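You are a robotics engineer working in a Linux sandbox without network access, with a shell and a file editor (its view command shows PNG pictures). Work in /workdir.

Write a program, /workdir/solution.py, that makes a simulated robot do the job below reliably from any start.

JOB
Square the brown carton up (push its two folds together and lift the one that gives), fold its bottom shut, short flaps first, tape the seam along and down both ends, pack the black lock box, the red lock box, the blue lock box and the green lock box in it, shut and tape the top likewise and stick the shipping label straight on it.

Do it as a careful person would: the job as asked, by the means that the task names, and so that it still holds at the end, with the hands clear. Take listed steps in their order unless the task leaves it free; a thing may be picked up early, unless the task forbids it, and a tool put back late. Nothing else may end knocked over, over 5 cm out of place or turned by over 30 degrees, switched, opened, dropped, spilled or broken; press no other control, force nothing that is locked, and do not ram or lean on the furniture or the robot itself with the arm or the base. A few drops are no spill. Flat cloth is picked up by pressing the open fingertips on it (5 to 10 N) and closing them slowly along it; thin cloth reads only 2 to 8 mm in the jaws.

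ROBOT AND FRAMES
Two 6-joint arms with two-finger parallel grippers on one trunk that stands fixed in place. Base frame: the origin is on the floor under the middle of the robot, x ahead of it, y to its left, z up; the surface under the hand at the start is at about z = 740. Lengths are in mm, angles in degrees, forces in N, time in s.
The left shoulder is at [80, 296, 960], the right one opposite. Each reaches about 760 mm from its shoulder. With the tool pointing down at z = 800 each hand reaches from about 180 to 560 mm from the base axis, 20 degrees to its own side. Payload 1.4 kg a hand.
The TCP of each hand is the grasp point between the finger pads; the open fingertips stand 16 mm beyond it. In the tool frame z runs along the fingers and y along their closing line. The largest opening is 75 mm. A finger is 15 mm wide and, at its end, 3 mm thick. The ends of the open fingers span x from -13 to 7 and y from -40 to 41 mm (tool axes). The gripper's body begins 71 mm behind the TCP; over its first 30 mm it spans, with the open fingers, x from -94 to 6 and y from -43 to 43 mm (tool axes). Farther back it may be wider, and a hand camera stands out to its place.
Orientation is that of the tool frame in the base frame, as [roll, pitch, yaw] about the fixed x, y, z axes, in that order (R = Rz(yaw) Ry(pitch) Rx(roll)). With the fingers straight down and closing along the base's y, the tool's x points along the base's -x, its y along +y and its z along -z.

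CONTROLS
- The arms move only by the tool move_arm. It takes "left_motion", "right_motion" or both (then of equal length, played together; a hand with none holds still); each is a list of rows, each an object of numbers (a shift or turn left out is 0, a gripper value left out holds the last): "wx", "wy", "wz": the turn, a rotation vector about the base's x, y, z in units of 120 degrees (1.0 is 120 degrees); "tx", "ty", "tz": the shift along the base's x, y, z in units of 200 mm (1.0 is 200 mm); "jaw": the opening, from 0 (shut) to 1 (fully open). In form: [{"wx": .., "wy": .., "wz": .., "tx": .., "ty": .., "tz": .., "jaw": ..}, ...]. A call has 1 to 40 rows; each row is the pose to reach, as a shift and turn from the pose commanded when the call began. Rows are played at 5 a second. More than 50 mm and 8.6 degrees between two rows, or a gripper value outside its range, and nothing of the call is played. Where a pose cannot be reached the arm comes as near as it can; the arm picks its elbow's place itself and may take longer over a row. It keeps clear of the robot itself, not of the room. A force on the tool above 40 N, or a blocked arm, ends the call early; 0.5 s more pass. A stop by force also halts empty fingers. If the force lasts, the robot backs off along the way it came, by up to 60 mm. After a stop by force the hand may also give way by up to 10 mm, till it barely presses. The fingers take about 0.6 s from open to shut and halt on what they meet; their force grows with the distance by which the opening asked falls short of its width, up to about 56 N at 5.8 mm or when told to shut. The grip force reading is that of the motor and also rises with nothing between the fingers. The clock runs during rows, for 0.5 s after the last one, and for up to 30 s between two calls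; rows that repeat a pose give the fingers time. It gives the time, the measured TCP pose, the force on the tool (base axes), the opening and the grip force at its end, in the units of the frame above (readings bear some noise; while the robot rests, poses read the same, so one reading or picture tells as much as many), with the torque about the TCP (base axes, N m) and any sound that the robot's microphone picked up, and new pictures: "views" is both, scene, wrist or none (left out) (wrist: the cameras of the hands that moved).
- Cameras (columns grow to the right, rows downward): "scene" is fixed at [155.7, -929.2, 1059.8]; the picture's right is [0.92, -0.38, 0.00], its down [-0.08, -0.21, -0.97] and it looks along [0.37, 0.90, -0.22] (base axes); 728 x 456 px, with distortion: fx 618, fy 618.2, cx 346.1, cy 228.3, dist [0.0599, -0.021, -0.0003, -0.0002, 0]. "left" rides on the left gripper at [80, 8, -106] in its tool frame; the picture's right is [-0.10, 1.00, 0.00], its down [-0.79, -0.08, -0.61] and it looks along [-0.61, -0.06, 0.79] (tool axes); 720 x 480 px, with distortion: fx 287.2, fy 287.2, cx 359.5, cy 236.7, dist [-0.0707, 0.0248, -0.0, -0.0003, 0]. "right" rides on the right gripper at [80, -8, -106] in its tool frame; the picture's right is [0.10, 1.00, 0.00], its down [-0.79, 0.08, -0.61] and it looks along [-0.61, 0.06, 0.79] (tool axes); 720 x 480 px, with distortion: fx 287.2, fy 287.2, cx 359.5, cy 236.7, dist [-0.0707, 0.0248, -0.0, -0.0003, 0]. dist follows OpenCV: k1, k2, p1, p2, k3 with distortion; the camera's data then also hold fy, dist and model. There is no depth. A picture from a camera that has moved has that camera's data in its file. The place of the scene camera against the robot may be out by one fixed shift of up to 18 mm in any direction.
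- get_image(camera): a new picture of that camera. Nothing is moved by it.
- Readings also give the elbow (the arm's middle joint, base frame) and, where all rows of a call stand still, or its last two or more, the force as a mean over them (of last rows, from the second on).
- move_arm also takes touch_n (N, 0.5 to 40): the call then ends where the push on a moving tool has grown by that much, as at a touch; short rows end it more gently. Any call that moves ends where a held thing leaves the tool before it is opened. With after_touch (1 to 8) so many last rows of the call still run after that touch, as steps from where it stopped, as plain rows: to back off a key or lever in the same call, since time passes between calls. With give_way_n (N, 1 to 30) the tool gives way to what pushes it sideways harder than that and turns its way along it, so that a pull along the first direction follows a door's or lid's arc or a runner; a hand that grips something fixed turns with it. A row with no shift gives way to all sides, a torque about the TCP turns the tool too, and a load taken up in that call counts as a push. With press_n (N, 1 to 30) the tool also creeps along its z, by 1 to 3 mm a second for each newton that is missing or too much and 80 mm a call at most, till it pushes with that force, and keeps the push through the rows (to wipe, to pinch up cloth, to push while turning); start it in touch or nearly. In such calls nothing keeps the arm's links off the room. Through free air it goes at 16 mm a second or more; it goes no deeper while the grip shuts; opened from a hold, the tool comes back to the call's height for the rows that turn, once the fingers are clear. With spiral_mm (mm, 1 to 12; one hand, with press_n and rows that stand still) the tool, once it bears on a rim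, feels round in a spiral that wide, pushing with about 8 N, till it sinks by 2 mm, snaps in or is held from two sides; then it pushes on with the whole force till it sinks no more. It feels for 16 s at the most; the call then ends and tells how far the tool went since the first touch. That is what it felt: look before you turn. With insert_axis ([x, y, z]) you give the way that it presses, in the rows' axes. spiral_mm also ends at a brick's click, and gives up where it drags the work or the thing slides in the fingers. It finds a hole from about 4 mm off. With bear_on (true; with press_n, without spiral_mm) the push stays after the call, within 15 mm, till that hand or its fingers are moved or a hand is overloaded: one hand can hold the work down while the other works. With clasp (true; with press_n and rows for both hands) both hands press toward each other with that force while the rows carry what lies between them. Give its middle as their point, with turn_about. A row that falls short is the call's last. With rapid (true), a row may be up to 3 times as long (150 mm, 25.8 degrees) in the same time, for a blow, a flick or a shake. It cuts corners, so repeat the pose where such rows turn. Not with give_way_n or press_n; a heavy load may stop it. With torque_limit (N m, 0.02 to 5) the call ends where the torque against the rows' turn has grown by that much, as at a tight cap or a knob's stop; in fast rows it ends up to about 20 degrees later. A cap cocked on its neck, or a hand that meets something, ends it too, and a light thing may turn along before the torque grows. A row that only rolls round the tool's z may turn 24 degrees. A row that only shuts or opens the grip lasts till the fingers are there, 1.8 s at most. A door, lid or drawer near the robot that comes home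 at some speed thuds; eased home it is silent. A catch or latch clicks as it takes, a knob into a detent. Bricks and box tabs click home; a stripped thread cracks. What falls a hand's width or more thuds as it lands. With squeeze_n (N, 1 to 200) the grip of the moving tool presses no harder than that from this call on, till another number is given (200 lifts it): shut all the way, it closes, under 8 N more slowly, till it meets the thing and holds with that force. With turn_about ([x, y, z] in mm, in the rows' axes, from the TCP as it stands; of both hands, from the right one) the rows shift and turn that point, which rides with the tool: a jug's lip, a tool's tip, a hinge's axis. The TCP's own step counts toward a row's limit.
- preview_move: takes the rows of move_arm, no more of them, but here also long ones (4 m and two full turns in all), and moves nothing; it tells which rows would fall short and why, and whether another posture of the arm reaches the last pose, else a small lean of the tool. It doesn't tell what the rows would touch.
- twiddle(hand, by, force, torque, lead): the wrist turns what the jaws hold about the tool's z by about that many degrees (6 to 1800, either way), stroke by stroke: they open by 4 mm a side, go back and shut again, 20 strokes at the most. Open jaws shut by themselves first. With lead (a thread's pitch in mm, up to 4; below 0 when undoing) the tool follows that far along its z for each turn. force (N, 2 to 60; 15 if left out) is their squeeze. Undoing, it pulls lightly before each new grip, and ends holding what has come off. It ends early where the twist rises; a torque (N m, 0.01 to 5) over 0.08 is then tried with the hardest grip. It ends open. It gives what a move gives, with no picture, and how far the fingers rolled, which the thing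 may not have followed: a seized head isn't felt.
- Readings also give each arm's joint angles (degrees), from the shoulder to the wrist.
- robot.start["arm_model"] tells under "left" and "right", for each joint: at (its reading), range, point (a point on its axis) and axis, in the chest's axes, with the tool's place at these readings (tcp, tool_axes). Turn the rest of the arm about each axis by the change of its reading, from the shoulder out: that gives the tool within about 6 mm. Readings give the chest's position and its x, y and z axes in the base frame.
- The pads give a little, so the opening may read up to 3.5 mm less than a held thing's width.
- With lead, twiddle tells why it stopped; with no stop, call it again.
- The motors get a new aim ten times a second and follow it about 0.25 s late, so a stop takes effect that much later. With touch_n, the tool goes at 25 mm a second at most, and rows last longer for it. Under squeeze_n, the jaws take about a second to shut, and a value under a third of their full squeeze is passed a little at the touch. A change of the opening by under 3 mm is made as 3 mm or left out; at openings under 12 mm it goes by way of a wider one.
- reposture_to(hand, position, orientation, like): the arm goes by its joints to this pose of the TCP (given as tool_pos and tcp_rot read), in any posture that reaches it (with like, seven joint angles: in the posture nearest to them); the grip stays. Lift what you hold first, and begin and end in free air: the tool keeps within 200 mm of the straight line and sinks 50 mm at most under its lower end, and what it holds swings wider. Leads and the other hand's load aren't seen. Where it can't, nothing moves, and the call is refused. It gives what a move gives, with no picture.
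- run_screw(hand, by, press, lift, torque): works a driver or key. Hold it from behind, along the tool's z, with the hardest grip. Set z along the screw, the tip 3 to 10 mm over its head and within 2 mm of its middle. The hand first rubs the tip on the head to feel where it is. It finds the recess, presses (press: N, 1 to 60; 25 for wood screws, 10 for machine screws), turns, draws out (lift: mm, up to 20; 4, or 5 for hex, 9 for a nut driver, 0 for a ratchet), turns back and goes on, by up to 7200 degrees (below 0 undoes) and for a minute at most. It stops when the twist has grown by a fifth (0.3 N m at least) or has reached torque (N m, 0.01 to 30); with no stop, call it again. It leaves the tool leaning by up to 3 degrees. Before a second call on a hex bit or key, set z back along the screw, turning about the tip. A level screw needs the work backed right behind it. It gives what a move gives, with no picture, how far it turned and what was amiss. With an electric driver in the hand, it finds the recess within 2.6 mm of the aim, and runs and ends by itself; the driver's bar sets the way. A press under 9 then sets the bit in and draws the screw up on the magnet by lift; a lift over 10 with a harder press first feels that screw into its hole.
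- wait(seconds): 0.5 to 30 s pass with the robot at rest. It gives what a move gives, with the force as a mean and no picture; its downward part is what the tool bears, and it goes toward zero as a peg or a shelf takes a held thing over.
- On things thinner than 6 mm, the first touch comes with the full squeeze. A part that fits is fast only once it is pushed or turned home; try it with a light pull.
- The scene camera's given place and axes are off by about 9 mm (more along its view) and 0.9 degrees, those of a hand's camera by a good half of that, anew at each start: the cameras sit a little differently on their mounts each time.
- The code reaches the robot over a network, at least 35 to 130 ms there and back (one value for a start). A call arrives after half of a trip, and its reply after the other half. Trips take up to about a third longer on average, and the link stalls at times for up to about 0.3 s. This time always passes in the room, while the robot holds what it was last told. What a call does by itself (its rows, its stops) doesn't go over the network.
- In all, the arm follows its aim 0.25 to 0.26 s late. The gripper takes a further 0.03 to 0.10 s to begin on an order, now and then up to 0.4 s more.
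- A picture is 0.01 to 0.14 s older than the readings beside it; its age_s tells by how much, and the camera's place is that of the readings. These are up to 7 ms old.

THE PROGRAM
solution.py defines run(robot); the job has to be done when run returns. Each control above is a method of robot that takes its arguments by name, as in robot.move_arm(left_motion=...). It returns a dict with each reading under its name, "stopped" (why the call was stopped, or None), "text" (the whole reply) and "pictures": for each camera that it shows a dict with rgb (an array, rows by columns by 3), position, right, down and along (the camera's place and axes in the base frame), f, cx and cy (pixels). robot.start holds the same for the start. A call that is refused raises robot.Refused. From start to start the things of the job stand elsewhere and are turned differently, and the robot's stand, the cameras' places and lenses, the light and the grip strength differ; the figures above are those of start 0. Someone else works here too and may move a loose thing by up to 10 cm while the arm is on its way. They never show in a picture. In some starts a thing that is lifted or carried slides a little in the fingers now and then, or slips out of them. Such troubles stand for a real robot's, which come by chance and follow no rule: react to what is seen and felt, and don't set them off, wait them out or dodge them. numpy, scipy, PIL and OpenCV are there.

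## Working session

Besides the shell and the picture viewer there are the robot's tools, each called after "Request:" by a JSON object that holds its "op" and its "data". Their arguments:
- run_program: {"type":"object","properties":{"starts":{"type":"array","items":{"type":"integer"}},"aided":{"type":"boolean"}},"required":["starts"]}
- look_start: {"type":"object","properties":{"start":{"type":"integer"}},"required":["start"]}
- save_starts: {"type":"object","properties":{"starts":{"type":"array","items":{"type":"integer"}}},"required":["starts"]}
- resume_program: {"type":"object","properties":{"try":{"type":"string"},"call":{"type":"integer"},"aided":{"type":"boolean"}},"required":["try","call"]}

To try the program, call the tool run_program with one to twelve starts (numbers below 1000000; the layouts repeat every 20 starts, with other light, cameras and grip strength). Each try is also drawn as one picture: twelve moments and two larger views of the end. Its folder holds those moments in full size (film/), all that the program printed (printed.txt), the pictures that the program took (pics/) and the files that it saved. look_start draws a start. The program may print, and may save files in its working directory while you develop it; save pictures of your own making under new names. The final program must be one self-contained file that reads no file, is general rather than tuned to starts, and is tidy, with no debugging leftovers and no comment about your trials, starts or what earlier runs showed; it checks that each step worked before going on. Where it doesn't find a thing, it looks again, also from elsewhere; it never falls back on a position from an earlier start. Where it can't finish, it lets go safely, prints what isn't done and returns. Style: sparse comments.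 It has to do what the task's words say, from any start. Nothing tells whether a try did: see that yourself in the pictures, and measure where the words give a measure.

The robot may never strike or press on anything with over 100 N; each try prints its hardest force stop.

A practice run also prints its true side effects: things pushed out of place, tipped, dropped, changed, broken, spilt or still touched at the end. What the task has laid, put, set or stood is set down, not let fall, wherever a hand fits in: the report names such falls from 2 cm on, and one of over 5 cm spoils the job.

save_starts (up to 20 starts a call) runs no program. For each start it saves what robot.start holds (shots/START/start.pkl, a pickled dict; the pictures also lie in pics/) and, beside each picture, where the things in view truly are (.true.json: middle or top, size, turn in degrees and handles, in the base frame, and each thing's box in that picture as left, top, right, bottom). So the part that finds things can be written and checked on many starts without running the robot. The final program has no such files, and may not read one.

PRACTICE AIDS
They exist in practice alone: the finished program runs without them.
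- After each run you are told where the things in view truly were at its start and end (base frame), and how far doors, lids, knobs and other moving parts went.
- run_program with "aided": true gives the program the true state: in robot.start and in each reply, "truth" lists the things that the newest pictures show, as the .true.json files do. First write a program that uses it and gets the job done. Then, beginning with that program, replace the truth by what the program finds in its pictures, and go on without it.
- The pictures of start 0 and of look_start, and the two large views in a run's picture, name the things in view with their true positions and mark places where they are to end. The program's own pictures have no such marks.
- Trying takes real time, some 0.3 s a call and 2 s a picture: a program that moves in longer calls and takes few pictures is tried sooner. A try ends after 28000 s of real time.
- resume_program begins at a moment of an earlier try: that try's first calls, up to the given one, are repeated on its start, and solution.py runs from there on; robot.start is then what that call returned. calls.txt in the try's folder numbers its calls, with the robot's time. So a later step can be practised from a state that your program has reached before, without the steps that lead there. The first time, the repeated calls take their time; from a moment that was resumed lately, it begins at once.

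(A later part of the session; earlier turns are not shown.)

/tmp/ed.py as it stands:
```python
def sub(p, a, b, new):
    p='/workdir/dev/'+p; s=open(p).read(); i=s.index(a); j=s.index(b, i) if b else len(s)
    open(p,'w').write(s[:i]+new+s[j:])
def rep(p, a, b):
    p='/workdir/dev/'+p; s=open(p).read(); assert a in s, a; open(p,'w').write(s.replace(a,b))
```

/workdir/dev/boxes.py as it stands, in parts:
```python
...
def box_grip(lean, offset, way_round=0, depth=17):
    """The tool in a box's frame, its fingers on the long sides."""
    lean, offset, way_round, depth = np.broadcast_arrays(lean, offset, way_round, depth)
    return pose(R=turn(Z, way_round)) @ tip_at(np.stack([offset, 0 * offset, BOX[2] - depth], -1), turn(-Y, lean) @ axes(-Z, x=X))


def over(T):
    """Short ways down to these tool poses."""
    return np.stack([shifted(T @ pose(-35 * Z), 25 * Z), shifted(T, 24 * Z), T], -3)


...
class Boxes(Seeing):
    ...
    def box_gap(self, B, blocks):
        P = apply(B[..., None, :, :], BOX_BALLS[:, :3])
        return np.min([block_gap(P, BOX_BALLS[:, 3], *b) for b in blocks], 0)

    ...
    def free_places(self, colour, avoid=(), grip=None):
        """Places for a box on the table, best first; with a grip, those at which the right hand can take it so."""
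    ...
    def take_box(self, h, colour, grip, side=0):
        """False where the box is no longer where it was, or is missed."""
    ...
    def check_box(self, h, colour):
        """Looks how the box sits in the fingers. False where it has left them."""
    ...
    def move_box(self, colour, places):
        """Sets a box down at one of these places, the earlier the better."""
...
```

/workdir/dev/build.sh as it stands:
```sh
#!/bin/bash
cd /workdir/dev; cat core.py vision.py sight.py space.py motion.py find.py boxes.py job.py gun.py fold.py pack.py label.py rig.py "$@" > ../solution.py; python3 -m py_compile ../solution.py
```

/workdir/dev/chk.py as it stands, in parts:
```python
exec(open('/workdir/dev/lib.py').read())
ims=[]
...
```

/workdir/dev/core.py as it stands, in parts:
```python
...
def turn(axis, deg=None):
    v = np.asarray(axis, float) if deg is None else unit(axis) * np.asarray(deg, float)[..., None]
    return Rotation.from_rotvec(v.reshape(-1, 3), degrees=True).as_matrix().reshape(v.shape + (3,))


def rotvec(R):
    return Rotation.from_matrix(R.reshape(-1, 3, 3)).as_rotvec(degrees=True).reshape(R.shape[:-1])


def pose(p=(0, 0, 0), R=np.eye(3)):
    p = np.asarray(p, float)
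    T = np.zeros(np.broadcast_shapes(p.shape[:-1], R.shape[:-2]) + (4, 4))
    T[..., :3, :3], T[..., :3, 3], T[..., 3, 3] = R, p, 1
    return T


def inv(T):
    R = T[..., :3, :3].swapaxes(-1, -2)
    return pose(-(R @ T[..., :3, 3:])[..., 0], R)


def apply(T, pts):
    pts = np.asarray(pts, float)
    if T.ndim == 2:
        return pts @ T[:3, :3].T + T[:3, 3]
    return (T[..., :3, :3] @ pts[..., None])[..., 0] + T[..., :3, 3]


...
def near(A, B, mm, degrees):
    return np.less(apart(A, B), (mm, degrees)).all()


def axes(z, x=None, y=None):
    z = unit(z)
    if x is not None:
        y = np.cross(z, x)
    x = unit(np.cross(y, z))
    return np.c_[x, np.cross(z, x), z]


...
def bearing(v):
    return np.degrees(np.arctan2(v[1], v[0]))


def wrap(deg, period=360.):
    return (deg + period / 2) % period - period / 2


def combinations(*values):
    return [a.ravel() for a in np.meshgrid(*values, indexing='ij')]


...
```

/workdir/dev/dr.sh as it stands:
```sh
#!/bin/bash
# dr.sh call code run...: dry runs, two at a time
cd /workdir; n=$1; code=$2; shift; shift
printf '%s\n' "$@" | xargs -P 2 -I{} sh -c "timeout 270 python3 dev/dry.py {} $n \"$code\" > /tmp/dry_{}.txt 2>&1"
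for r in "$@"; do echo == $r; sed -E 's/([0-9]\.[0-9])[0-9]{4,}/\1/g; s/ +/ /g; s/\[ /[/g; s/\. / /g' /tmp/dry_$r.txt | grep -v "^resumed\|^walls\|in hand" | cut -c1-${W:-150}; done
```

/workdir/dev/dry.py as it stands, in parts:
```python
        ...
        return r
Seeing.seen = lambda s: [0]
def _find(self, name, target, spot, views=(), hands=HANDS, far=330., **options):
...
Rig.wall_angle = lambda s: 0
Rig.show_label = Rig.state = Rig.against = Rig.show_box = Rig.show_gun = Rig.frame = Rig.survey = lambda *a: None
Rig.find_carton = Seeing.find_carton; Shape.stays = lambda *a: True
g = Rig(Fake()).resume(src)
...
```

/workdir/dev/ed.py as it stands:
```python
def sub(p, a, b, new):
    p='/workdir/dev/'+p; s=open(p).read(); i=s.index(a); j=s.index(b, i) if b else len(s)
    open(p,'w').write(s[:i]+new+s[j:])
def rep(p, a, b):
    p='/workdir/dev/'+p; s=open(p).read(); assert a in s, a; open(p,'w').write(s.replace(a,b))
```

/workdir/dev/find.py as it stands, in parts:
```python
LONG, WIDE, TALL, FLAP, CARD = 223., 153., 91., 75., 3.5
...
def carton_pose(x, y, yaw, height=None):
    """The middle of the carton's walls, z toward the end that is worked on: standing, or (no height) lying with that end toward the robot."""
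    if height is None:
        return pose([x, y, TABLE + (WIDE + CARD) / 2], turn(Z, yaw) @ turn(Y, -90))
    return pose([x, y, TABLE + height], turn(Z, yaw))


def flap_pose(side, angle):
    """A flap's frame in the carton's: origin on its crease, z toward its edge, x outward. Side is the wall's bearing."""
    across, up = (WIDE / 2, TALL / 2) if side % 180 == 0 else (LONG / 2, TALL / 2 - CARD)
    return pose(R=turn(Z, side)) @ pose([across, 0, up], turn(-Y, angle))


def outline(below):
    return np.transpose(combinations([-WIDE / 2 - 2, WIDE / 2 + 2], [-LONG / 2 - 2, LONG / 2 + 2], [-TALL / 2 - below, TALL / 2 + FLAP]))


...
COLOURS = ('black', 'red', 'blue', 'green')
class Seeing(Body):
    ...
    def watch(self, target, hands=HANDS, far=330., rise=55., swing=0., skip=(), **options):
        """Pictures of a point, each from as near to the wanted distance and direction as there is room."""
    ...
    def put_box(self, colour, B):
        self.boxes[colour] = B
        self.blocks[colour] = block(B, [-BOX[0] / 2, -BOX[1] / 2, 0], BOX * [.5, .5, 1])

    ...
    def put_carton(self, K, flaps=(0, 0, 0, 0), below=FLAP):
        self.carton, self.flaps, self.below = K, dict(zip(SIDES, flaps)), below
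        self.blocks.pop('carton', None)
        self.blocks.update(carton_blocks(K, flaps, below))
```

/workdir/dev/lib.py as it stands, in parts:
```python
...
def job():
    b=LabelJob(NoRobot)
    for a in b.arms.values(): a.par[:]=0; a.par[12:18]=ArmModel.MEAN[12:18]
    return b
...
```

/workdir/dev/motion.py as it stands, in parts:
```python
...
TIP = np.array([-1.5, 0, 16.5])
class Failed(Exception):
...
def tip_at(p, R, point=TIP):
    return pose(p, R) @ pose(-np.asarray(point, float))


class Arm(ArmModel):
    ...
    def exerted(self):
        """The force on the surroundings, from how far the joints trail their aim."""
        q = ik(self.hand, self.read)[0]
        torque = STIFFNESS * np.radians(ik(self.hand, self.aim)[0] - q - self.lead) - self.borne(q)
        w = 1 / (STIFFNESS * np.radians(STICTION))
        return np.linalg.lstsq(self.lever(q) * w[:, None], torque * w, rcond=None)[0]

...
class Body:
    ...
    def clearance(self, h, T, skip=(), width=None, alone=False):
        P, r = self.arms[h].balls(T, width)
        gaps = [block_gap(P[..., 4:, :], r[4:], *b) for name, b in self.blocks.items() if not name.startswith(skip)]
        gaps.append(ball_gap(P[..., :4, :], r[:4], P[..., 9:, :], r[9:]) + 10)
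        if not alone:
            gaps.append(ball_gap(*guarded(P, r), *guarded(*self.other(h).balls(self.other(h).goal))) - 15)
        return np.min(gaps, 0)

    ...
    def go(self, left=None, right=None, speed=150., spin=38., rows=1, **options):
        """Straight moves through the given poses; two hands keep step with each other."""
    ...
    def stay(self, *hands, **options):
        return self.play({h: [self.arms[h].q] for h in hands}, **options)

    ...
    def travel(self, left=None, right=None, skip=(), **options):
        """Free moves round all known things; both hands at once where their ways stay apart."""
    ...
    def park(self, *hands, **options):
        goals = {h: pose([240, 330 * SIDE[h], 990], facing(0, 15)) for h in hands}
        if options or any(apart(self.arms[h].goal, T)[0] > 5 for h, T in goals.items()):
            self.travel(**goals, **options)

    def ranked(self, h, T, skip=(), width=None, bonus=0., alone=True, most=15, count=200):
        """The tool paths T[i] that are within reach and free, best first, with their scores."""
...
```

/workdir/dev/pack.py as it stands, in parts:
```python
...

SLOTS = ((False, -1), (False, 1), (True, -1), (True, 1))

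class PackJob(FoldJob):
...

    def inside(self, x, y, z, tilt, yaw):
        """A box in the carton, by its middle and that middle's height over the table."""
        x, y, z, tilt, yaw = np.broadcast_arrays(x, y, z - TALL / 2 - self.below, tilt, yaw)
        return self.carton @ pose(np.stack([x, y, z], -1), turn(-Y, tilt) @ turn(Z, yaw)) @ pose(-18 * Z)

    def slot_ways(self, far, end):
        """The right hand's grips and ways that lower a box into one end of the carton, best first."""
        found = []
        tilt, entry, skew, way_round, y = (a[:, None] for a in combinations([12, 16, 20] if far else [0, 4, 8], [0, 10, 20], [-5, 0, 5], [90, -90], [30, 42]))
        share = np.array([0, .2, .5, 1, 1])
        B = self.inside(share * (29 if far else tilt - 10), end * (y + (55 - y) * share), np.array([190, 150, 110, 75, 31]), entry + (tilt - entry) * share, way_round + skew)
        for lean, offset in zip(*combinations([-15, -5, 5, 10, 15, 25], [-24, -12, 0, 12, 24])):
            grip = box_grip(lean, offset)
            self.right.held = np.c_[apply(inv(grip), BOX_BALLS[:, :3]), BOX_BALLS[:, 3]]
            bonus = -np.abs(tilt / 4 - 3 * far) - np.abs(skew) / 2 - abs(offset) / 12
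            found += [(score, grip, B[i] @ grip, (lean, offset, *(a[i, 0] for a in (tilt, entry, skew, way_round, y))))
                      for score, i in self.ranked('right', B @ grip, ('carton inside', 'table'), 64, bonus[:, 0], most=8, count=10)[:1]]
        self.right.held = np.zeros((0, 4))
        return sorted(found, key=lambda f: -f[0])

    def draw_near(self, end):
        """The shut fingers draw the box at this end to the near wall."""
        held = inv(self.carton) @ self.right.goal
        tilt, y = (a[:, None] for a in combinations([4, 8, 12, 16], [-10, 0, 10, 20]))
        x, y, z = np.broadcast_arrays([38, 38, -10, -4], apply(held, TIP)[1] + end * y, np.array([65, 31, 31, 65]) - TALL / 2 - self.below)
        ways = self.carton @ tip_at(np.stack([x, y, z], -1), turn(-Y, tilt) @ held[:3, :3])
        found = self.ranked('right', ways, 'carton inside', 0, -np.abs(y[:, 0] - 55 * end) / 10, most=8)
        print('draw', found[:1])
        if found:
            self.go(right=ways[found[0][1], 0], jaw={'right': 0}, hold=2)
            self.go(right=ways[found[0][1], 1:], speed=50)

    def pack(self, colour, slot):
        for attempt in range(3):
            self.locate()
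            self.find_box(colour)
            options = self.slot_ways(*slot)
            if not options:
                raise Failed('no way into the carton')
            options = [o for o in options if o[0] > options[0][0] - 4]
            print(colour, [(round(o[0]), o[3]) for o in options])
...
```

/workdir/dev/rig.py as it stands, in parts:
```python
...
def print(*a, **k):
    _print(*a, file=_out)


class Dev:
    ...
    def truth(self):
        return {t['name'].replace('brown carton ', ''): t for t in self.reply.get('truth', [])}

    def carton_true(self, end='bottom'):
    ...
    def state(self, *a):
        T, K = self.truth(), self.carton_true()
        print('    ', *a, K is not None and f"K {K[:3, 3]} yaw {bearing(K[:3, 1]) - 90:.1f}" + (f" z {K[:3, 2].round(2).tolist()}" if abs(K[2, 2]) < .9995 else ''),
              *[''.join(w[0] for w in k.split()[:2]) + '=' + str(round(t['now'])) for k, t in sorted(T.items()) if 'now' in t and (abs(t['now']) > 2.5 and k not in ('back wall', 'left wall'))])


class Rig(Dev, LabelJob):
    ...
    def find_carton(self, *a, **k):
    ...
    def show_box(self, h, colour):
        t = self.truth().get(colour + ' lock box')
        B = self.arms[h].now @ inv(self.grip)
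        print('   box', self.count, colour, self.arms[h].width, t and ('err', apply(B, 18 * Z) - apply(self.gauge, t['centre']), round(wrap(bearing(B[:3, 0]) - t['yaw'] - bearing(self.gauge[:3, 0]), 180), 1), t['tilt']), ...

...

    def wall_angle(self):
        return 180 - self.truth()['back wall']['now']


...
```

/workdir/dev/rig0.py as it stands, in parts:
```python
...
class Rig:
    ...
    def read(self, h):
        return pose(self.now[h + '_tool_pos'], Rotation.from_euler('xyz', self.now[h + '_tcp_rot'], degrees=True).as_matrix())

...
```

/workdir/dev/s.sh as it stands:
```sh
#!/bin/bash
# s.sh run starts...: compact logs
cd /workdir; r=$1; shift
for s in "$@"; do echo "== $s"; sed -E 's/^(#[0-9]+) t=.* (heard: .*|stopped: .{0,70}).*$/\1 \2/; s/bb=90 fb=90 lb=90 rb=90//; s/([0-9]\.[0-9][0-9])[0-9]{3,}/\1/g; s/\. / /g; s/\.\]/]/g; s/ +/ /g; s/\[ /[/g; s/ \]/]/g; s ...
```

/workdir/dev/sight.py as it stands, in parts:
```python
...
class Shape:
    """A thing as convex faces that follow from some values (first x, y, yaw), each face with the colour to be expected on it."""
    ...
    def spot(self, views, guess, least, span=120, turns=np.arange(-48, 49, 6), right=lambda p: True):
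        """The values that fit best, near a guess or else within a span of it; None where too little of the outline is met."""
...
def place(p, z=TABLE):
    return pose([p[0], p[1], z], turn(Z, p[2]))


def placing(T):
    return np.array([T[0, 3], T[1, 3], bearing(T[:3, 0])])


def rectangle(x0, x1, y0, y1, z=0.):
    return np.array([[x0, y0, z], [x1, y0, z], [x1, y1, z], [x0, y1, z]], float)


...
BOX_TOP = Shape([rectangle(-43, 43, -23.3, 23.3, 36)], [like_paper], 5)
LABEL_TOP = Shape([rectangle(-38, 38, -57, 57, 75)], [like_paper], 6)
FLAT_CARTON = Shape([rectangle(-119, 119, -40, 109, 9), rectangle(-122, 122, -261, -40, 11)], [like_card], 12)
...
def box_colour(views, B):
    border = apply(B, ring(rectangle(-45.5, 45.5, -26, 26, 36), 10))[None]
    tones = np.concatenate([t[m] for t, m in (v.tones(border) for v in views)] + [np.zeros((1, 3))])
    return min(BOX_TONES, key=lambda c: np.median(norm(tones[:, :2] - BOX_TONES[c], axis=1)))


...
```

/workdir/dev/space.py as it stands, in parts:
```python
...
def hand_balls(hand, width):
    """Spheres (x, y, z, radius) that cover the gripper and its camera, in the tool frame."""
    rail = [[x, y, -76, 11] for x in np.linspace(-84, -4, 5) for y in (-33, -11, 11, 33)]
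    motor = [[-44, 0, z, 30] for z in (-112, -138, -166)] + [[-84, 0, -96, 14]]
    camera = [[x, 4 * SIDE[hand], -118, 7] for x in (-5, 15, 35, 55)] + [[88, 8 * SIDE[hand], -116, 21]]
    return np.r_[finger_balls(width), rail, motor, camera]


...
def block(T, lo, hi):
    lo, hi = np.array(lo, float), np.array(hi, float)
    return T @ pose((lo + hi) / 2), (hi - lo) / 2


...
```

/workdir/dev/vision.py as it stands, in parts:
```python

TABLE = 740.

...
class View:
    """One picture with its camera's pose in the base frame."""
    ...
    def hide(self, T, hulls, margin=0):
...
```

```bash
cd /workdir/dev; cat > /tmp/e.py <<'EOF'
from ed import *
sub('pack.py', "    def inside(self", "", '''    def inside(self, x, y, z, tilt, yaw):
        """A box in the carton, by its middle and that middle's height over the floor."""
        x, y, z, tilt, yaw = np.broadcast_arrays(x, y, z + FLOOR - TALL / 2 - self.below, tilt, yaw)
        return self.carton @ pose(np.stack([x, y, z], -1), turn(-Y, tilt) @ turn(Z, yaw)) @ pose(-18 * Z)

    def slot_ways(self, slot, grips):
        """For each grip, the best way of lowering a box into a corner of the carton: score, grip and the box's way."""
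        (far, end), arm = slot, self.right
        x, y, tilt, way_round = (a[:, None] for a in combinations([22, 28, 34] if far else [-18, -12, -6], [54] if end > 0 else np.arange(-60, -46, 3),
                                                                  [10, 15, 20] if far else [-4, 0, 4], [90, -90]))
        share = np.array([0, .35, .75, 1, 1])
        B = self.inside(x * share, y * (.6 + .4 * share), np.array([188, 145, 100, 62, 21]) + np.abs(tilt) / 2, 10 + (tilt - 10) * share, way_round)
        walls = [b for name, b in self.blocks.items() if name.startswith(('carton wall', 'carton flap', *self.packed))]
        loose = self.box_gap(B, walls).min(1)
        others = tuple(name for name in self.blocks if not name.startswith(('carton wall', 'carton flap', 'leaflet', *self.packed)))
        found, held, arm.held = [], arm.held, np.zeros((0, 4))
        for grip in grips:
            room = arm.room(B @ grip).min(1)
            i = np.flatnonzero(room > 1)
            if len(i):
                gap = self.clearance('right', B[i] @ grip, others, 63, True).min(1)
                score = np.minimum(gap, 7) + np.minimum(loose[i], 7) + np.minimum(room[i], 8) / 2 - np.abs(tilt[i, 0]) / 10 - x[i, 0] * (not far) / 8
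                k = i[score.argmax()]
                found.append((score.max(), grip, B[k], np.array([gap[score.argmax()], loose[k], room[k], x[k, 0], y[k, 0], tilt[k, 0], way_round[k, 0]])))
        arm.held = held
        if not found:
            raise Failed('no way into the carton')
        return sorted(found, key=lambda f: -f[0])

    def draw_near(self, colour):
        """The shut fingers draw a box to the near wall."""
        x, y, z = apply(inv(self.carton), apply(self.boxes[colour], 18 * Z))
        tilt, lean, off, way_round = (a[:, None] for a in combinations([4, 8, 12, 16], [0, 8, 16, 24], [-24, -16, -8, 0, 8, 16, 24], [90, -90]))
        tips = np.stack(np.broadcast_arrays([x + 30, x + 42, x + 42, -15, -6, -6], (y + off) * [.6, 1, 1, 1, 1, .6], z + np.array([150, 40, 4, 4, 40, 150])), -1)
        ways = self.carton @ tip_at(tips, turn(-Y, tilt) @ turn(Z, way_round) @ turn(-Y, lean) @ axes(-Z, x=X))
        found = self.ranked('right', ways, ('carton inside', colour), 0, -np.abs(off[:, 0] - 6 * np.sign(way_round[:, 0])) / 2.5, most=8)
        print('draw', found[:1] and (found[0][0], [a[found[0][1], 0] for a in (tilt, lean, off, way_round)]))
        if found:
            way = ways[found[0][1]]
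            self.travel(right=way[0], jaw={'right': 0})
            self.go(right=way[1:3], speed=90, hold=1)
            self.go(right=way[3], speed=35, push={'right': -self.carton[:3, 0]}, hold=2)
            self.state('drawn', apply(inv(self.carton), self.right.tip), self.right.exerted())
            self.go(right=way[4:], speed=110, push={'right': 0 * Z})

    def look_inside(self):
        """Finds the carton and the boxes in it anew. Gives those that are not seen lying flat on its floor."""
        before, unseen = inv(self.carton), set(self.packed)
        self.find_carton()
        K = self.carton
        for colour in self.packed:
            self.put_box(colour, K @ before @ self.boxes[colour])
        for look in ((250, 85, 0), (260, 75, 50), (260, 75, -50)):
            views = self.watch(apply(K, -10 * Z), ('right',), *look) if unseen else []
            for view in views:
                panels = [(K @ flap_pose(side, 0), K @ flap_pose(side, angle), (LONG if side % 180 == 0 else WIDE) / 2) for side, angle in self.flaps.items()]
                view.hide(pose(), [np.r_[apply(W, [[0, -a, -TALL], [0, a, -TALL]]), apply(F, [[0, -a, FLAP], [0, a, FLAP]])]
                                   for W, F, a in panels if apply(inv(W), view.T[:3, 3])[0] > 0], 3)
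            for colour in list(unseen) * len(views):
                B = self.boxes[colour]
                right = lambda p: box_colour(views, place(p, B[2, 3])) == colour and (np.abs(apply(inv(K), place(p)[:3, 3])[:2]) < [55, 85]).all()
                p = PACKED_TOP.spot(views, placing(B), (.75, 120), 50, np.arange(-30, 31, 7.5), right)
                print('   inside', self.count, colour, [(round(f[1], 2), round(f[2])) for f in PACKED_TOP.fits])
                if p is not None:
                    self.put_box(colour, place(p, B[2, 3]))
                    unseen.remove(colour)
        self.show_packed()
        return unseen

    def pack_box(self, colour, slot):
        lean, offset = combinations([0, 5, 10, 15, 20, 25], [-24, -12, 0, 12, 24])
        for attempt in range(8):
            options = [(o[0] - abs(apply(o[1], TIP)[0]) / 12, o[1]) for o in self.slot_ways(slot, box_grip(lean, offset, 0, 16))]
            score, grips = map(np.array, zip(*sorted((o for o in options if o[0] > max(o[0] for o in options) - 3), key=lambda o: -o[0])))
            both = (pose(R=turn(Z, [0, 180.]))[:, None] @ grips).reshape(-1, 4, 4)
            found = self.ranked('right', over(self.boxes[colour] @ both), (colour, 'table'), 75, np.tile(score, 2), most=10)
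            if not found:
                self.move_box(colour, self.free_places(colour, [block(self.carton, *outline(self.below)[[0, -1]])], grips[0]))
                continue
            twin, i = divmod(found[0][1], len(grips))
            self.put_box(colour, self.boxes[colour] @ pose(R=turn(Z, 180. * twin)))
            self.park('left')
            if self.take_box('right', colour, grips[i]) and self.lower_box(colour, slot):
                return
        raise Failed(f'the {colour} box cannot be packed')

    def lower_box(self, colour, slot):
        """False where the box is lost on the way."""
        for attempt in range(4):
            score, grip, way, info = self.slot_ways(slot, [self.grip])[0]
            print('slot', colour, round(score, 1), info, apply(grip, TIP), rotvec(grip[:3, :3] @ axes(-Z, x=X).T))
            self.travel(right=way[0] @ grip, hold=1, views='wrist')
            if not self.check_box('right', colour):
                return False
            if near(grip, self.grip, 3, 3):
                break
        way = way @ self.grip
        self.go(right=way[1:4], speed=70, spin=25)
        self.go(right=way[4], speed=40, hold=1)
        self.show_box('right', colour)
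        self.stay('right', jaw={'right': 63}, hold=2)
        self.right.held = np.zeros((0, 4))
        self.put_box(colour, place(placing(way[4] @ inv(self.grip)), TABLE + FLOOR))
        self.packed.append(colour)
        self.go(right=way[3::-1], speed=110)
        self.state()
        return True

    def pack(self):
        self.packed = []
        for colour, slot in zip(COLOURS, SLOTS):
            self.pack_box(colour, slot)
            if not slot[0]:
                self.draw_near(colour)
            print('unseen', self.look_inside())
        for colour in COLOURS:
            del self.blocks[colour]
''')
rep('pack.py', "SLOTS = ((False, -1), (False, 1), (True, -1), (True, 1))", "SLOTS = ((False, 1), (False, -1), (True, 1), (True, -1))")
rep('sight.py', "LABEL_TOP = ", "PACKED_TOP = Shape([rectangle(-43, 43, -23.3, 23.3, 36 + FLOOR)], [like_paper], 5)\nLABEL_TOP = ")
rep('vision.py', "TABLE = 740.", "TABLE, FLOOR = 740., 7.")
rep('rig.py', "    def wall_angle(self):", """    def show_packed(self):
        K, T = self.carton_true('top'), self.truth()
        at = lambda K, F: np.r_[(inv(K) @ F)[:2, 3], wrap(bearing((inv(K) @ F)[:3, 0]) - 90, 180)]
        K = K is not None and (K if K[:3, 0] @ self.carton[:3, 0] > 0 else K @ pose(R=turn(Z, 180)))
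        for c in self.packed:
            t = T.get(c + ' lock box')
            print('   packed', c, at(self.carton, self.boxes[c]), 'true', t and K is not False and (at(K, place([*t['centre'][:2], t['yaw']])), t['centre'][2], t['tilt']))

    def wall_angle(self):""")
rep('dry.py', "Rig.show_label = ", "Shape.spot = lambda s, v, p, *a: p; View.hide = Rig.show_packed = Rig.show_label = ")
rep('dry.py', "Seeing.seen = lambda s: [0]", "class V:\n    T = pose(); hide = lambda *a: 0\nSeeing.seen = lambda s: [V()]")
EOF
PYTHONPATH=. python3 /tmp/e.py; cat > e44.py <<'EOF'


SRC = ('066_start5', None)


def main(g):
    g.quiet = True
    g.below = 2
    g.find_carton()
    g.pack()
EOF
./build.sh e44.py; ./dr.sh 168 "main(g)" 066_start5 | grep -v inside
```

```text
== 066_start5
move black left 28.5 0 [385 115 -20.]
slot black 12.9 [2.3 7.5 5.1 -12 54 4 90 ] [0 -0 20.] [0 -20 0.]
draw []
unseen set()
move red left 28.3 0 [385 115 -20.]
slot red 16.7 [5.4 7.5 19.5 -6 -54 4 -90 ] [0 -0 20.] [0 -20 0.]
draw (-3.5, [8, 16, 16, -90])
unseen set()
move blue left 25.9 0 [385 -360 120.]
slot blue -21.5 [-13.4 -11.1 14.5 34 54 10 90 ] [-0 0 20.] [0 0 0.]
unseen set()
move green left 25.875 0 [385 -360 -60.]
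slot green -27.5 [-13.4 -17.1 13.4 34 -51 10 -90 ] [0 0 20.] [0 0 0.]
unseen set()
 end 632.4 28
```

```bash
cd /workdir/dev; cat > /tmp/a.py <<'EOF'
exec(open('/workdir/dev/lib.py').read())
b=job(); b.put_carton(carton_pose(435,-130,38,47.5),(0,)*4,2); b.packed=[]
lean, offset = combinations([0, 5, 10, 15, 20, 25], [-24, -12, 0, 12, 24])
for slot in SLOTS:
    print(slot)
    for o in b.slot_ways(slot, box_grip(lean, offset, 0, 16))[:4]: print('  ',round(o[0],1),o[3],apply(o[1],TIP)[0],rotvec(o[1][:3,:3]@axes(-Z,x=X).T)[1].round())
z=25-47.5
for y in (54,40,30,20,0,-20,-30,-40,-54):
  for zz in (4,8):
    tilt, lean, way_round = (a[:, None] for a in combinations([0,4, 8, 12, 16], [0,4, 8,12, 16,20, 24,28,32], [90, -90]))
    tips = np.stack(np.broadcast_arrays([18, 30, 30, -15, -6, -6], (y+0*tilt) * [.6, 1, 1, 1, 1, .6], z + np.array([150, 40, zz, zz, 40, 150])), -1)
    ways = b.carton @ tip_at(tips, turn(-Y, tilt) @ turn(Z, way_round) @ turn(-Y, lean) @ axes(-Z, x=X)) if 0 else b.carton @ tip_at(tips, turn(-Y, tilt) @ turn(Z, way_round) @ turn(-Y, lean) @ axes(-Z, x=X))
    gap=b.clearance('right',ways,('carton inside','table'),0,True); room=b.right.room(ways)
    s=np.where(room.min(1)>2,gap.min(1),-99); i=s.argmax(); print(y,zz,gap[i],room[i],tilt[i],lean[i],way_round[i])
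EOF
python3 /tmp/a.py
```

```text
(False, 1)
   16.2 [ 4.9  7.5 16.5 -6.  54.   4.  90. ] -24.0 -15.0
   14.7 [ 3.3  7.5 21.1 -6.  54.   4.  90. ] 24.0 -15.0
   14.2 [  2.1   7.5  17.8 -12.   54.    4.   90. ] -12.0 -15.0
   14.1 [  2.    7.5  22.6 -12.   54.    4.   90. ] 24.0 -10.0
(False, -1)
   18.4 [  8.1   7.5  22.1  -6.  -54.    4.  -90. ] -24.0 -15.0
   18.4 [  7.5  13.5  21.2  -6.  -48.    4.  -90. ] -12.0 -15.0
   16.4 [  3.5  13.5  14.2 -18.  -48.   -4.  -90. ] 24.0 -10.0
   15.8 [  3.   13.5  21.1 -18.  -48.   -4.  -90. ] -24.0 -10.0
(True, 1)
   16.5 [11.1  7.5 15.3 22.  54.  15.  90. ] -24.0 -15.0
   16.5 [ 8.2  7.5 13.9 22.  54.  15.  90. ] -12.0 -20.0
   15.9 [ 6.9  7.5 13.7 22.  54.  20.  90. ] 12.0 -25.0
   15.4 [ 6.4  7.5 11.8 28.  54.  20.  90. ] -24.0 -20.0
(True, -1)
   16.5 [ 11.3   7.5  22.2  22.  -54.   15.  -90. ] -24.0 -15.0
   16.5 [  8.9  13.5  21.3  22.  -48.   15.  -90. ] -12.0 -15.0
   16.5 [  9.    7.5  24.2  22.  -54.   15.  -90. ] -24.0 -20.0
   16.5 [  9.    7.5  22.4  22.  -54.   15.  -90. ] -12.0 -20.0
54 4 [53.3  0.5 -0.3 -0.3 23.  65.1] [10.3 31.5 37.6 42.3 36.9 13.9] [0] [4] [90]
54 8 [53.3  0.5  0.5  0.7 23.  65.1] [10.3 31.5 36.9 42.3 36.9 13.9] [0] [4] [90]
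40 4 [49.  15.  -0.1 -2.1  6.9 49. ] [24.  45.6 49.3 51.8 49.6 26.1] [12] [16] [90]
40 8 [50.2 10.  -0.1  3.5 12.5 50.2] [17.8 39.2 44.5 50.3 43.6 20.4] [8] [16] [90]
30 4 [53.4  5.7  1.8  1.8 18.3 56.4] [12.8 33.6 39.6 46.1 38.6 16. ] [4] [12] [90]
30 8 [53.4  5.7  4.1  4.1 18.3 56.4] [12.8 33.6 38.9 45.4 38.6 16. ] [4] [12] [90]
20 4 [53.  11.   3.4  3.3 11.4 53. ] [18.6 39.2 45.3 51.2 43.7 21.3] [8] [12] [90]
20 8 [53.4  5.7  5.3  9.3 11.4 54.2] [12.2 32.7 38.  44.4 37.7 15.4] [4] [12] [90]
0 4 [53.5  6.2  5.4  5.4  6.2 64.7] [14.9 35.  41.1 47.7 40.1 18.1] [4] [4] [90]
0 8 [53.5  6.2  5.4  5.4  6.2 64.7] [14.9 35.  40.5 47.  40.1 18.1] [4] [4] [90]
-20 4 [53.4  5.7  5.7  9.3 11.4 54.2] [23.7 22.8 22.8 22.2 22.3 23.5] [4] [12] [-90]
-20 8 [53.4  5.7  5.7  9.3 11.4 54.2] [23.7 22.8 22.8 22.2 22.3 23.5] [4] [12] [-90]
-30 4 [48.5  5.2  4.8  9.4 15.2 48.5] [24.5 23.  23.  22.4 22.5 24.3] [4] [16] [-90]
-30 8 [48.5  5.2  5.2  9.4 15.2 48.5] [24.5 23.  23.  22.4 22.5 24.3] [4] [16] [-90]
-40 4 [51.2  5.2  5.1  5.1 18.4 51.2] [23.7 21.6 21.6 20.8 21.  23.4] [4] [16] [-90]
-40 8 [51.2  5.2  5.2  7.8 18.4 51.2] [23.7 21.6 21.6 20.8 21.  23.4] [4] [16] [-90]
-54 4 [47.1  9.   0.3  3.8 12.8 47.1] [23.9 20.9 20.9 20.1 20.2 23.7] [8] [20] [-90]
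-54 8 [47.1  9.   4.3  3.8 12.8 47.1] [23.9 20.9 20.9 20.1 20.2 23.7] [8] [20] [-90]
```

```bash
cd /workdir/dev; cat > /tmp/e.py <<'EOF'
from ed import *
sub('pack.py', "    def draw_near(self", "    def look_inside", '''    def draw_near(self, colour):
        """The shut fingers draw a box to the near wall."""
        x, y, z = apply(inv(self.carton), apply(self.boxes[colour], 18 * Z))
        tilt, lean, off, way_round = (a[:, None] for a in combinations([0, 4, 8, 12], np.arange(0, 25, 4), np.arange(-20, 21, 5), [90, -90]))
        tips = np.stack(np.broadcast_arrays([x + 20, x + 42, x + 42, -16, -6, -6], (y + off) * [.6, 1, 1, 1, 1, .6], z + np.array([150, 40, 6, 6, 40, 150])), -1)
        ways = self.carton @ tip_at(tips, turn(-Y, np.maximum(tilt, [8, 0, 0, 0, 0, 0])) @ turn(Z, way_round) @ turn(-Y, lean) @ axes(-Z, x=X))
        gap = self.clearance('right', ways, ('carton inside', colour), 0, True).min(1)
        aside = np.maximum(np.abs(off - way_round / 15) - 8, 0)[:, 0]
        i = np.argmax(np.where(self.right.room(ways).min(1) > 1, np.minimum(gap, 6) - aside / 2, -99))
        print('draw', gap[i], [a[i, 0] for a in (tilt, lean, off, way_round)])
        self.travel(right=ways[i, 0], jaw={'right': 0})
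        self.go(right=ways[i, 1:3], speed=90, hold=1)
        self.go(right=ways[i, 3], speed=35, push={'right': -self.carton[:3, 0]}, hold=2)
        self.state('drawn', apply(inv(self.carton), self.right.tip), self.right.exerted())
        self.go(right=ways[i, 4:], speed=110, push={'right': 0 * Z})
        self.put_box(colour, self.inside(-45, y, 18, 0, 90))

''')
rep('pack.py', "abs(apply(o[1], TIP)[0]) / 12", "abs(apply(o[1], TIP)[0]) / 30")
rep('pack.py', "max(o[0] for o in options) - 3)", "max(o[0] for o in options) - 1.5)")
rep('pack.py', "[0, 5, 10, 15, 20, 25], [-24, -12, 0, 12, 24])", "[8, 12, 16, 20, 24], [-28, -20, -12, 0])")
EOF
PYTHONPATH=. python3 /tmp/e.py; ./build.sh e44.py; ./dr.sh 168 "main(g)" 066_start5 | grep -v inside
```

```text
== 066_start5
move black left 28.5 0 [360 115 -20.]
slot black 17.5 [6.8 7.5 6.7 -6 54 4 90 ] [-28 -0 20.] [-0 -12 -0.]
draw 1.0 [8, 8, 10, 90]
unseen set()
move red left 29.0 0 [360 115 -20.]
slot red 16.7 [5.4 7.5 19.5 -6 -54 4 -90 ] [-0 -0 20.] [-0 -20 0.]
draw 1.9 [8, 8, -10, -90]
unseen set()
move blue left 25.8 0 [360 -360 120.]
slot blue 12.8 [5.4 7.5 4.9 34 54 20 90 ] [-28 -0 20.] [0 -12 0.]
unseen set()
move green left 28.5 0 [360 115 -20.]
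slot green 15.1 [6.1 7.5 20.2 34 -54 20 -90 ] [-28 -0 20.] [-0 -12 -0.]
unseen set()
 end 626.6 25
```

```bash
cd /workdir/dev; sed -i 's/for x in (-5, 15, 35, 55)\]/for x in range(-5, 66, 10)]/' space.py; ./build.sh e44.py; ./dr.sh 168 "main(g)" 066_start5 | grep -v inside
```

```text
== 066_start5
move black left 28.5 0 [360 115 -20.]
slot black 17.5 [6.8 7.5 6.7 -6 54 4 90 ] [-28 -0 20.] [-0 -12 -0.]
draw 0.0 [8, 8, 10, 90]
unseen set()
move red left 29.0 0 [360 115 -20.]
slot red 16.7 [5.4 7.5 19.5 -6 -54 4 -90 ] [-0 -0 20.] [-0 -20 0.]
draw 1.7 [8, 20, -5, -90]
unseen set()
move blue left 25.8 0 [360 -360 120.]
slot blue 12.8 [5.4 7.5 4.9 34 54 20 90 ] [-28 -0 20.] [0 -12 0.]
unseen set()
move green left 28.5 0 [360 115 -20.]
slot green 15.1 [6.1 7.5 20.2 34 -54 20 -90 ] [-28 -0 20.] [-0 -12 -0.]
unseen set()
 end 626.6 24
```

Request:
{"op": "resume_program", "data": {"try": "066_start5", "call": 168, "aided": true}}

```text
start 5: the program ran to its end; ended at 706 s after 106 calls; force stops 0; side effects: none; picture: runs/068_start5/film.png
truly, at the start (base frame, mm): brown carton middle [379.0, -85.0, 742.0], turned -77.0 degrees; black lock box middle [487.0, 115.0, 758.0], turned 34.0 degrees; brown carton inside top [341.0, -94.0, 818.0], turned -77.0 degrees; red lock box middle [404.0, 296.0, 758.0], turned -128.0 degrees; blue lock box middle [698.0, 78.0, 758.0], turned -35.0 degrees; green lock box middle [550.0, 336.0, 758.0], turned -113.0 degrees; shipping label middle [682.0, 259.0, 815.0], turned -101.0 degrees; brown carton left bottom flap middle [294.0, -69.0, 748.0], turned to 0.0 degrees (shut 90.0, open 0.0); brown carton front bottom flap middle [297.0, -104.0, 742.0], turned to 0.0 degrees (shut 90.0, open 0.0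); brown carton left wall middle [371.0, -51.0, 748.0], turned to 2.0 degrees (shut 90.0, open 0.0); brown carton left top flap middle [449.0, -33.0, 748.0], turned to 0.0 degrees (shut 90.0, open 0.0); brown carton front top flap middle [461.0, -67.0, 742.0], turned to 0.0 degrees (shut 90.0, open 0.0); brown carton back bottom flap middle [331.0, -250.0, 751.0], turned to 0.0 degrees (shut 90.0, open 0.0); brown carton back wall middle [412.0, -231.0, 751.0], turned to 178.0 degrees (shut 90.0, open 0.0); brown carton right bottom flap middle [342.0, -283.0, 744.0], turned to -0.0 degrees (shut 90.0, open 0.0); brown carton right wall middle [420.0, -266.0, 744.0], turned to 2.0 degrees (shut 90.0, open 0.0)
truly, at the end (base frame, mm): brown carton middle [429.0, -205.0, 787.0], turned -50.0 degrees; blue lock box middle [366.0, -187.0, 801.0], turned -49.0 degrees; green lock box middle [428.0, -276.0, 801.0], turned 129.0 degrees; shipping label middle [682.0, 259.0, 815.0], turned -101.0 degrees; brown carton back top flap middle [336.0, -276.0, 845.0], turned to 72.1 degrees (shut 90.0, open 0.0); brown carton front top flap middle [434.0, -201.0, 871.0], turned to -9.0 degrees (shut 90.0, open 0.0); brown carton left top flap middle [296.0, -166.0, 867.0], turned to -0.8 degrees (shut 90.0, open 0.0); brown carton right top flap middle [441.0, -338.0, 867.0], turned to -0.3 degrees (shut 90.0, open 0.0); brown carton back wall middle [308.0, -299.0, 787.0], turned to 87.7 degrees (shut 90.0, open 0.0); brown carton left wall middle [296.0, -167.0, 787.0], turned to 92.3 degrees (shut 90.0, open 0.0); brown carton right wall middle [440.0, -338.0, 787.0], turned to 92.3 degrees (shut 90.0, open 0.0); brown carton front bottom flap middle [400.0, -230.0, 742.0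], turned to 90.1 degrees (shut 90.0, open 0.0); brown carton back bottom flap middle [337.0, -275.0, 742.0], turned to 90.1 degrees (shut 90.0, open 0.0); blue tape gun middle [537.0, -423.0, 769.0], turned 54.0 degrees
truly, parts that move: brown carton left bottom flap turns from 90 (shut) to 0 (open) degrees: 0 at the start, 0 to 90 on the way, 89.7 at the end; brown carton front bottom flap turns from 90 (shut) to 0 (open) degrees: 0 at the start, 0 to 90.2 on the way, 90.1 at the end; brown carton left wall turns from 90 (shut) to 0 (open) degrees: 2 at the start, 2 to 92.4 on the way, 92.3 at the end; brown carton left top flap turns from 90 (shut) to 0 (open) degrees: 0 at the start, -1.4 to 0 on the way, -0.8 at the end; brown carton front top flap turns from 90 (shut) to 0 (open) degrees: 0 at the start, -17.5 to 0 on the way, -9 at the end; brown carton back bottom flap turns from 90 (shut) to 0 (open) degrees: 0 at the start, 0 to 90.3 on the way, 90.1 at the end; brown carton back wall turns from 90 (shut) to 0 (open) degrees: 178 at the start, 87.6 to 178 on the way, 87.7 at the end; brown carton right bottom flap turns from 90 (shut) to 0 (open) degrees: -0 at the start, -0 to 90 on the way, 89.8 at the end
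```

```bash
cd /workdir/dev; W=190 ./s.sh 068 5
```

```text
== 5
 found 169 carton [440.2 -132.2 787.5] 39.5 shear -3.4 [-2 -2 0 -0] [(0.86, 3242)] err [1.8 -1 0.2 1.7]
 K [435.2 -130.1 787.3] yaw 37.3 bb=90 fb=90 lb=90 rw=92
move black left 28.5 0 [360 115 -20]
 found 171 black [488.3 127.4 26.9] [(0.5, 131), (1.0, 260), (0.49, 127), (0.33, 85), (0.24, 62)] err [0.2 0.1 0.4] 
move black left 28.5 0 [360 115 -20]
 found 172 black [489 126.6 26.6] [(1.0, 260)] err [0.9 -0.7 0.2] 
 in hand black [0.5 -0.5 -1.5] [0.2 -0.9 -0.1] 1.0 200
 box 175 black 54.9 ('err', array([0.9, -1.7, 1.4]), -0.1, 1) F [-0.1 -0.1 2.4]
 in hand black [0.2 0.5 -0.1] [-0.4 -0.1 -0.1] 1.0 195
 box 176 black 54.9 ('err', array([0.5, -3.3, 0.6]), -0.3, 1) F [-0.1 -0.3 2.3]
 found 179 black [359.2 118.5 -19.7] [(1.0, 260)] err [-0 -1.7 -0.2] 
 found 181 black [359.1 119.4 -19.5] [(1.0, 260)] err [-0.1 -0.8 0] 
 in hand black [1.1 -0.4 1.5] [0.3 2.9 0.5] 1.0 210
 box 184 black 54.9 ('err', array([-1.6, -0.8, 0.8]), 0.7, 2) F [-0.7 0 1.9]
slot black 7.3 [-3.2 7.5 4.8 -12 54 4 90] [-14 0.6 17.8] [-0.3 -18.9 -0.4]
 in hand black [0.5 0 0.8] [-0.2 -2.1 -0] 1.0 205
 box 185 black 54.9 ('err', array([-3.6, -1.6, 1.8]), -0.4, 11) F [0.2 0.1 0.7]
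 box 187 black 54.9 ('err', array([2.2, -0.4, -16.3]), -9.1, 45) F [-1.5 -1.8 -4.9]
 K [443.2 -174.4 908] yaw 58.6 z [0.08, 0.03, -1.0] bb=90 bt=105 fb=90 ft=-12 lb=90 rb=90 rw=92
draw 1.43 [4, 8, 15, 90]
#190 heard: thud
 drawn [-0.9 66.9 -5.9] [-1.8 -1.1 -1.5] K [426.1 -180.3 787.4] yaw 49.4 bb=90 bt=68 fb=90 ft=-12 lb=90 rb=90
 found 194 carton [426.4 -185.4 787.5] 49.2 shear -3.0 [-10 -0 2 -0] [(0.2, 860), (0.8, 3128), (0.39, 1388), (0.34, 1350), (0.5, 2020)] err [2.6 -1.5 0.2 1.4]
 K [420.2 -182.6 787.3] yaw 47.3 bb=90 bt=61 fb=90 ft=-9 lb=90
 inside 195 black [(0.0, 0), (0.26, 68)]
 inside 196 black [(0.0, 0), (0.38, 81), (0.2, 52)]
 inside 197 black [(0.0, 0), (0.09, 22)]
 packed black [-45 54 -0] true (array([42.8, 59 , -1.4]), 765.0, 0)
unseen {'black'}
move red left 29.625 0 [360 115 -60]
 found 199 red [403.1 293 52.9] [(1.0, 260)] err [-0.7 -1.6 0.5] 
 in hand red [1.8 -0.7 -0.6] [0.1 -1 0] 1.0 195
 box 202 red 54.9 ('err', array([-0.6, -1.4, 1.2]), 0.3, 0) F [-0 0.1 1.8]
 in hand red [2.6 1 1.3] [-0.7 -3 -0.3] 0.96 187
 box 203 red 54.9 ('err', array([-0.7, -3.5, 0.3]), -0.6, 1) F [-0.1 0 1.7]
 found 206 red [357.8 118.9 -59.9] [(1.0, 260)] err [-0.4 -1.3 0.7] 
 found 208 red [355.8 121.5 120.4] [(1.0, 260)] err [-2.4 1.3 1] 
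 in hand red [0.2 -0.6 2.4] [0.3 2.1 -0.1] 1.0 220
 box 211 red 54.9 ('err', array([-0.7, 0.1, 1.8]), -0.1, 2) F [0.2 -0.2 2.6]
slot red 15.4 [4.2 7.5 4.7 -18 -54 -4 -90] [-20.8 0.7 16.8] [-0.3 -18.1 0.1]
 in hand red [0.3 0.5 -0.3] [-0.2 0.4 -0] 1.0 205
 box 212 red 54.9 ('err', array([1.5, -2.6, -1.2]), 0.8, 9) F [-0.2 0 1.9]
 box 214 red 54.9 ('err', array([1 , -2.1, -1.1]), 0.2, 4) F [0 -0.9 -1.8]
 K [385.5 -214.6 787.1] yaw 36.8 bt=74 fb=90 ft=-9 rb=90 rw=92
draw 6.55 [4, 20, 0, -90]
 drawn [-14.4 -54.1 -15.9] [-1.3 -0.9 0.2] K [388.3 -224.3 787.4] yaw 36.5 bb=90 bt=69 fb=90 ft=-9 lb=90 rb=90 rw=92
 found 221 carton [393.5 -228.2 787.5] 37.8 shear -2.6 [-10 -3 2 -1] [(0.33, 1293), (0.79, 2860), (0.33, 1248), (0.3, 894), (0.38, 1554)] err [2.9 -1.8 0.4 0.7]
 K [386.6 -224.9 787.1] yaw 36.6 bb=90 bt=58 ft=-9 lb=90 rw=92
 inside 222 black [(0.0, 0), (0.26, 69)]
 inside 222 red []
 inside 223 black [(0.0, 0), (0.29, 63), (0.24, 62)]
 inside 223 red [(0.75, 139)]
 inside 224 black [(0.0, 0), (0.56, 110), (0.14, 38)]
 packed black [-45 54 -0] true (array([41.8, 57.7, -3.3]), 765.0, 0)
 packed red [16.8 -55.9 16.9] true (array([19.1, -56 , 17.7]), 765.0, 0)
unseen {'black'}
move blue left 26.66 0 [360 90 120]
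 found 228 blue [703.1 77.8 145.5] [(0.89, 463), (0.89, 463)] err [3.6 -1.1 0] 
 in hand blue [0 0 0] [0 0 0] 0.0 0
 box 232 blue 54.9 ('err', array([4.7, -1.3, 6.2]), 0.4, 4) F [-1 0.4 2.4]
 in hand blue [-8.1 -0 -3.7] [-0.1 -0.7 -0] 0.47 40
 box 233 blue 54.9 ('err', array([0.3, -6 , 5.1]), 0.6, 3) F [0.1 0.2 1.4]
 found 237 blue [360.7 94.1 120] [(1.0, 520)] err [-0.7 -1.2 0.6] 
 found 239 blue [360 96.2 120.1] [(1.0, 260)] err [-1.3 0.9 0.7] 
 in hand blue [-0.1 -0.7 1.4] [0.4 2 -0.6] 1.0 230
 box 242 blue 55.2 ('err', array([1.4, -0.5, 0.8]), 0.1, 2) F [0.5 -0.2 2.6]
slot blue 11.2 [1.7 7.5 8.6 28 54 15 90] [-28.6 0.5 17.7] [-0.4 -14 0.7]
 in hand blue [-0 -0.1 -0.3] [0 0.4 -0.2] 1.0 230
 box 243 blue 55.2 ('err', array([1.7, -2.2, -1.3]), -0.1, 10) F [-0.1 -0.1 1.8]
 box 245 blue 55.2 ('err', array([2.5, 0.7, -1.6]), -1.4, 16) F [1.4 4.7 -10.1]
 K [371.8 -237.2 787.2] yaw 37.4 bb=90 bt=74 fb=90 ft=-9 rw=92
 found 248 carton [377.5 -241.5 787.5] 39.8 shear -3.4 [-10 -2 1 -1] [(0.64, 2351), (0.64, 2316), (0.28, 976), (0.3, 1073), (0.3, 1054)] err [2 -2.7 0.4 1.7]
 K [371.4 -237.1 787.1] yaw 37.7 bb=90 bt=74 ft=-9 lb=90 rw=92
 inside 249 black [(0.0, 0), (0.21, 54), (0.18, 47)]
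 inside 249 red []
 inside 249 blue []
 inside 250 black [(0.0, 0), (0.29, 76), (0.23, 41)]
 inside 250 red [(0.67, 174), (0.67, 174)]
 inside 250 blue [(0.58, 152)]
 inside 251 black [(0.0, 0), (0.32, 83)]
 inside 251 red []
 inside 251 blue []
 packed black [-45 54 -0] true (array([43.2, 58.9, -3.6]), 765.0, 0)
 packed red [16.8 -55.9 16.9] true (array([18.8, -56.2, 17.4]), 765.0, 0)
 packed blue [32.7 54 0] true (array([39.9, 51.3, 1.4]), 801.0, 0)
unseen {'black', 'red', 'blue'}
move green left 30.0 0 [360 115 -20]
 found 253 green [553.2 337 67.6] [(1.0, 260)] err [3.7 1.3 0.2] 
 in hand green [0.2 -0.8 1.9] [0.2 -1 0.1] 1.0 195
 box 256 green 54.9 ('err', array([4.8, 1.7, 3]), 0.3, 1) F [0.1 0.1 1.9]
 in hand green [0.5 0.9 0.1] [-0.5 -0.1 0] 1.0 195
 box 257 green 54.9 ('err', array([0.4, -3.3, 0.4]), -0.3, 1) F [0.1 -0 2.4]
 found 260 green [357.7 116.4 -20.1] [(1.0, 260)] err [-0.5 -1.8 0.4] 
 found 262 green [357.7 117.9 -19.7] [(1.0, 260)] err [-0.4 -0.3 0.8] 
 in hand green [2 -0.4 1] [0.3 2.9 0.5] 1.0 205
 box 265 green 54.9 ('err', array([-1.9, -0.8, 1.3]), 0.5, 2) F [-0.5 0.4 1.3]
slot green -32.4 [-8 -26.4 8.5 22 -60 20 -90] [-3 0.5 18.9] [-0.4 -22.9 -0.4]
 in hand green [0 0.1 0.4] [-0.1 0.5 0.1] 1.0 205
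 box 266 green 54.9 ('err', array([0.3, -2.5, -0.9]), 0.8, 9) F [0.5 -0.7 -0]
 box 268 green 54.9 ('err', array([0.7, -3 , -1.5]), -1.2, 24) F [3.2 -1.1 -8.3]
 K [368.8 -252.4 787.1] yaw 39.5 bt=72 fb=90 ft=-9 rb=90 rw=92
 found 271 carton [374.3 -257.2 787.5] 41.1 shear -3.1 [-11 -3 37 -0] [(0.9, 2680)] err [2.1 -3.3 0.4 1.2]
 K [368 -252.1 787.1] yaw 39.5 bb=90 bt=72 ft=-9 lb=90 rw=92
 inside 272 black [(0.0, 0), (0.32, 84)]
 inside 272 green []
 inside 272 red []
 inside 272 blue []
 inside 273 black [(0.0, 0), (0.33, 86), (0.19, 41)]
 inside 273 green []
 inside 273 red []
 inside 273 blue []
 inside 274 black [(0.0, 0), (0.28, 69)]
 inside 274 green []
 inside 274 red []
 inside 274 blue []
 packed black [-45 54 -0] true (array([43 , 58.1, -3.2]), 765.0, 0)
 packed red [16.8 -55.9 16.9] true (array([16.9, -56.2, 18.8]), 765.0, 0)
 packed blue [32.7 54 0] true (array([39.4, 52 , 1.8]), 801.0, 0)
 packed green [28.2 -60 0] true (array([31.1, -56.1, -0.2]), 801.0, 0)
unseen {'black', 'green', 'red', 'blue'}
```

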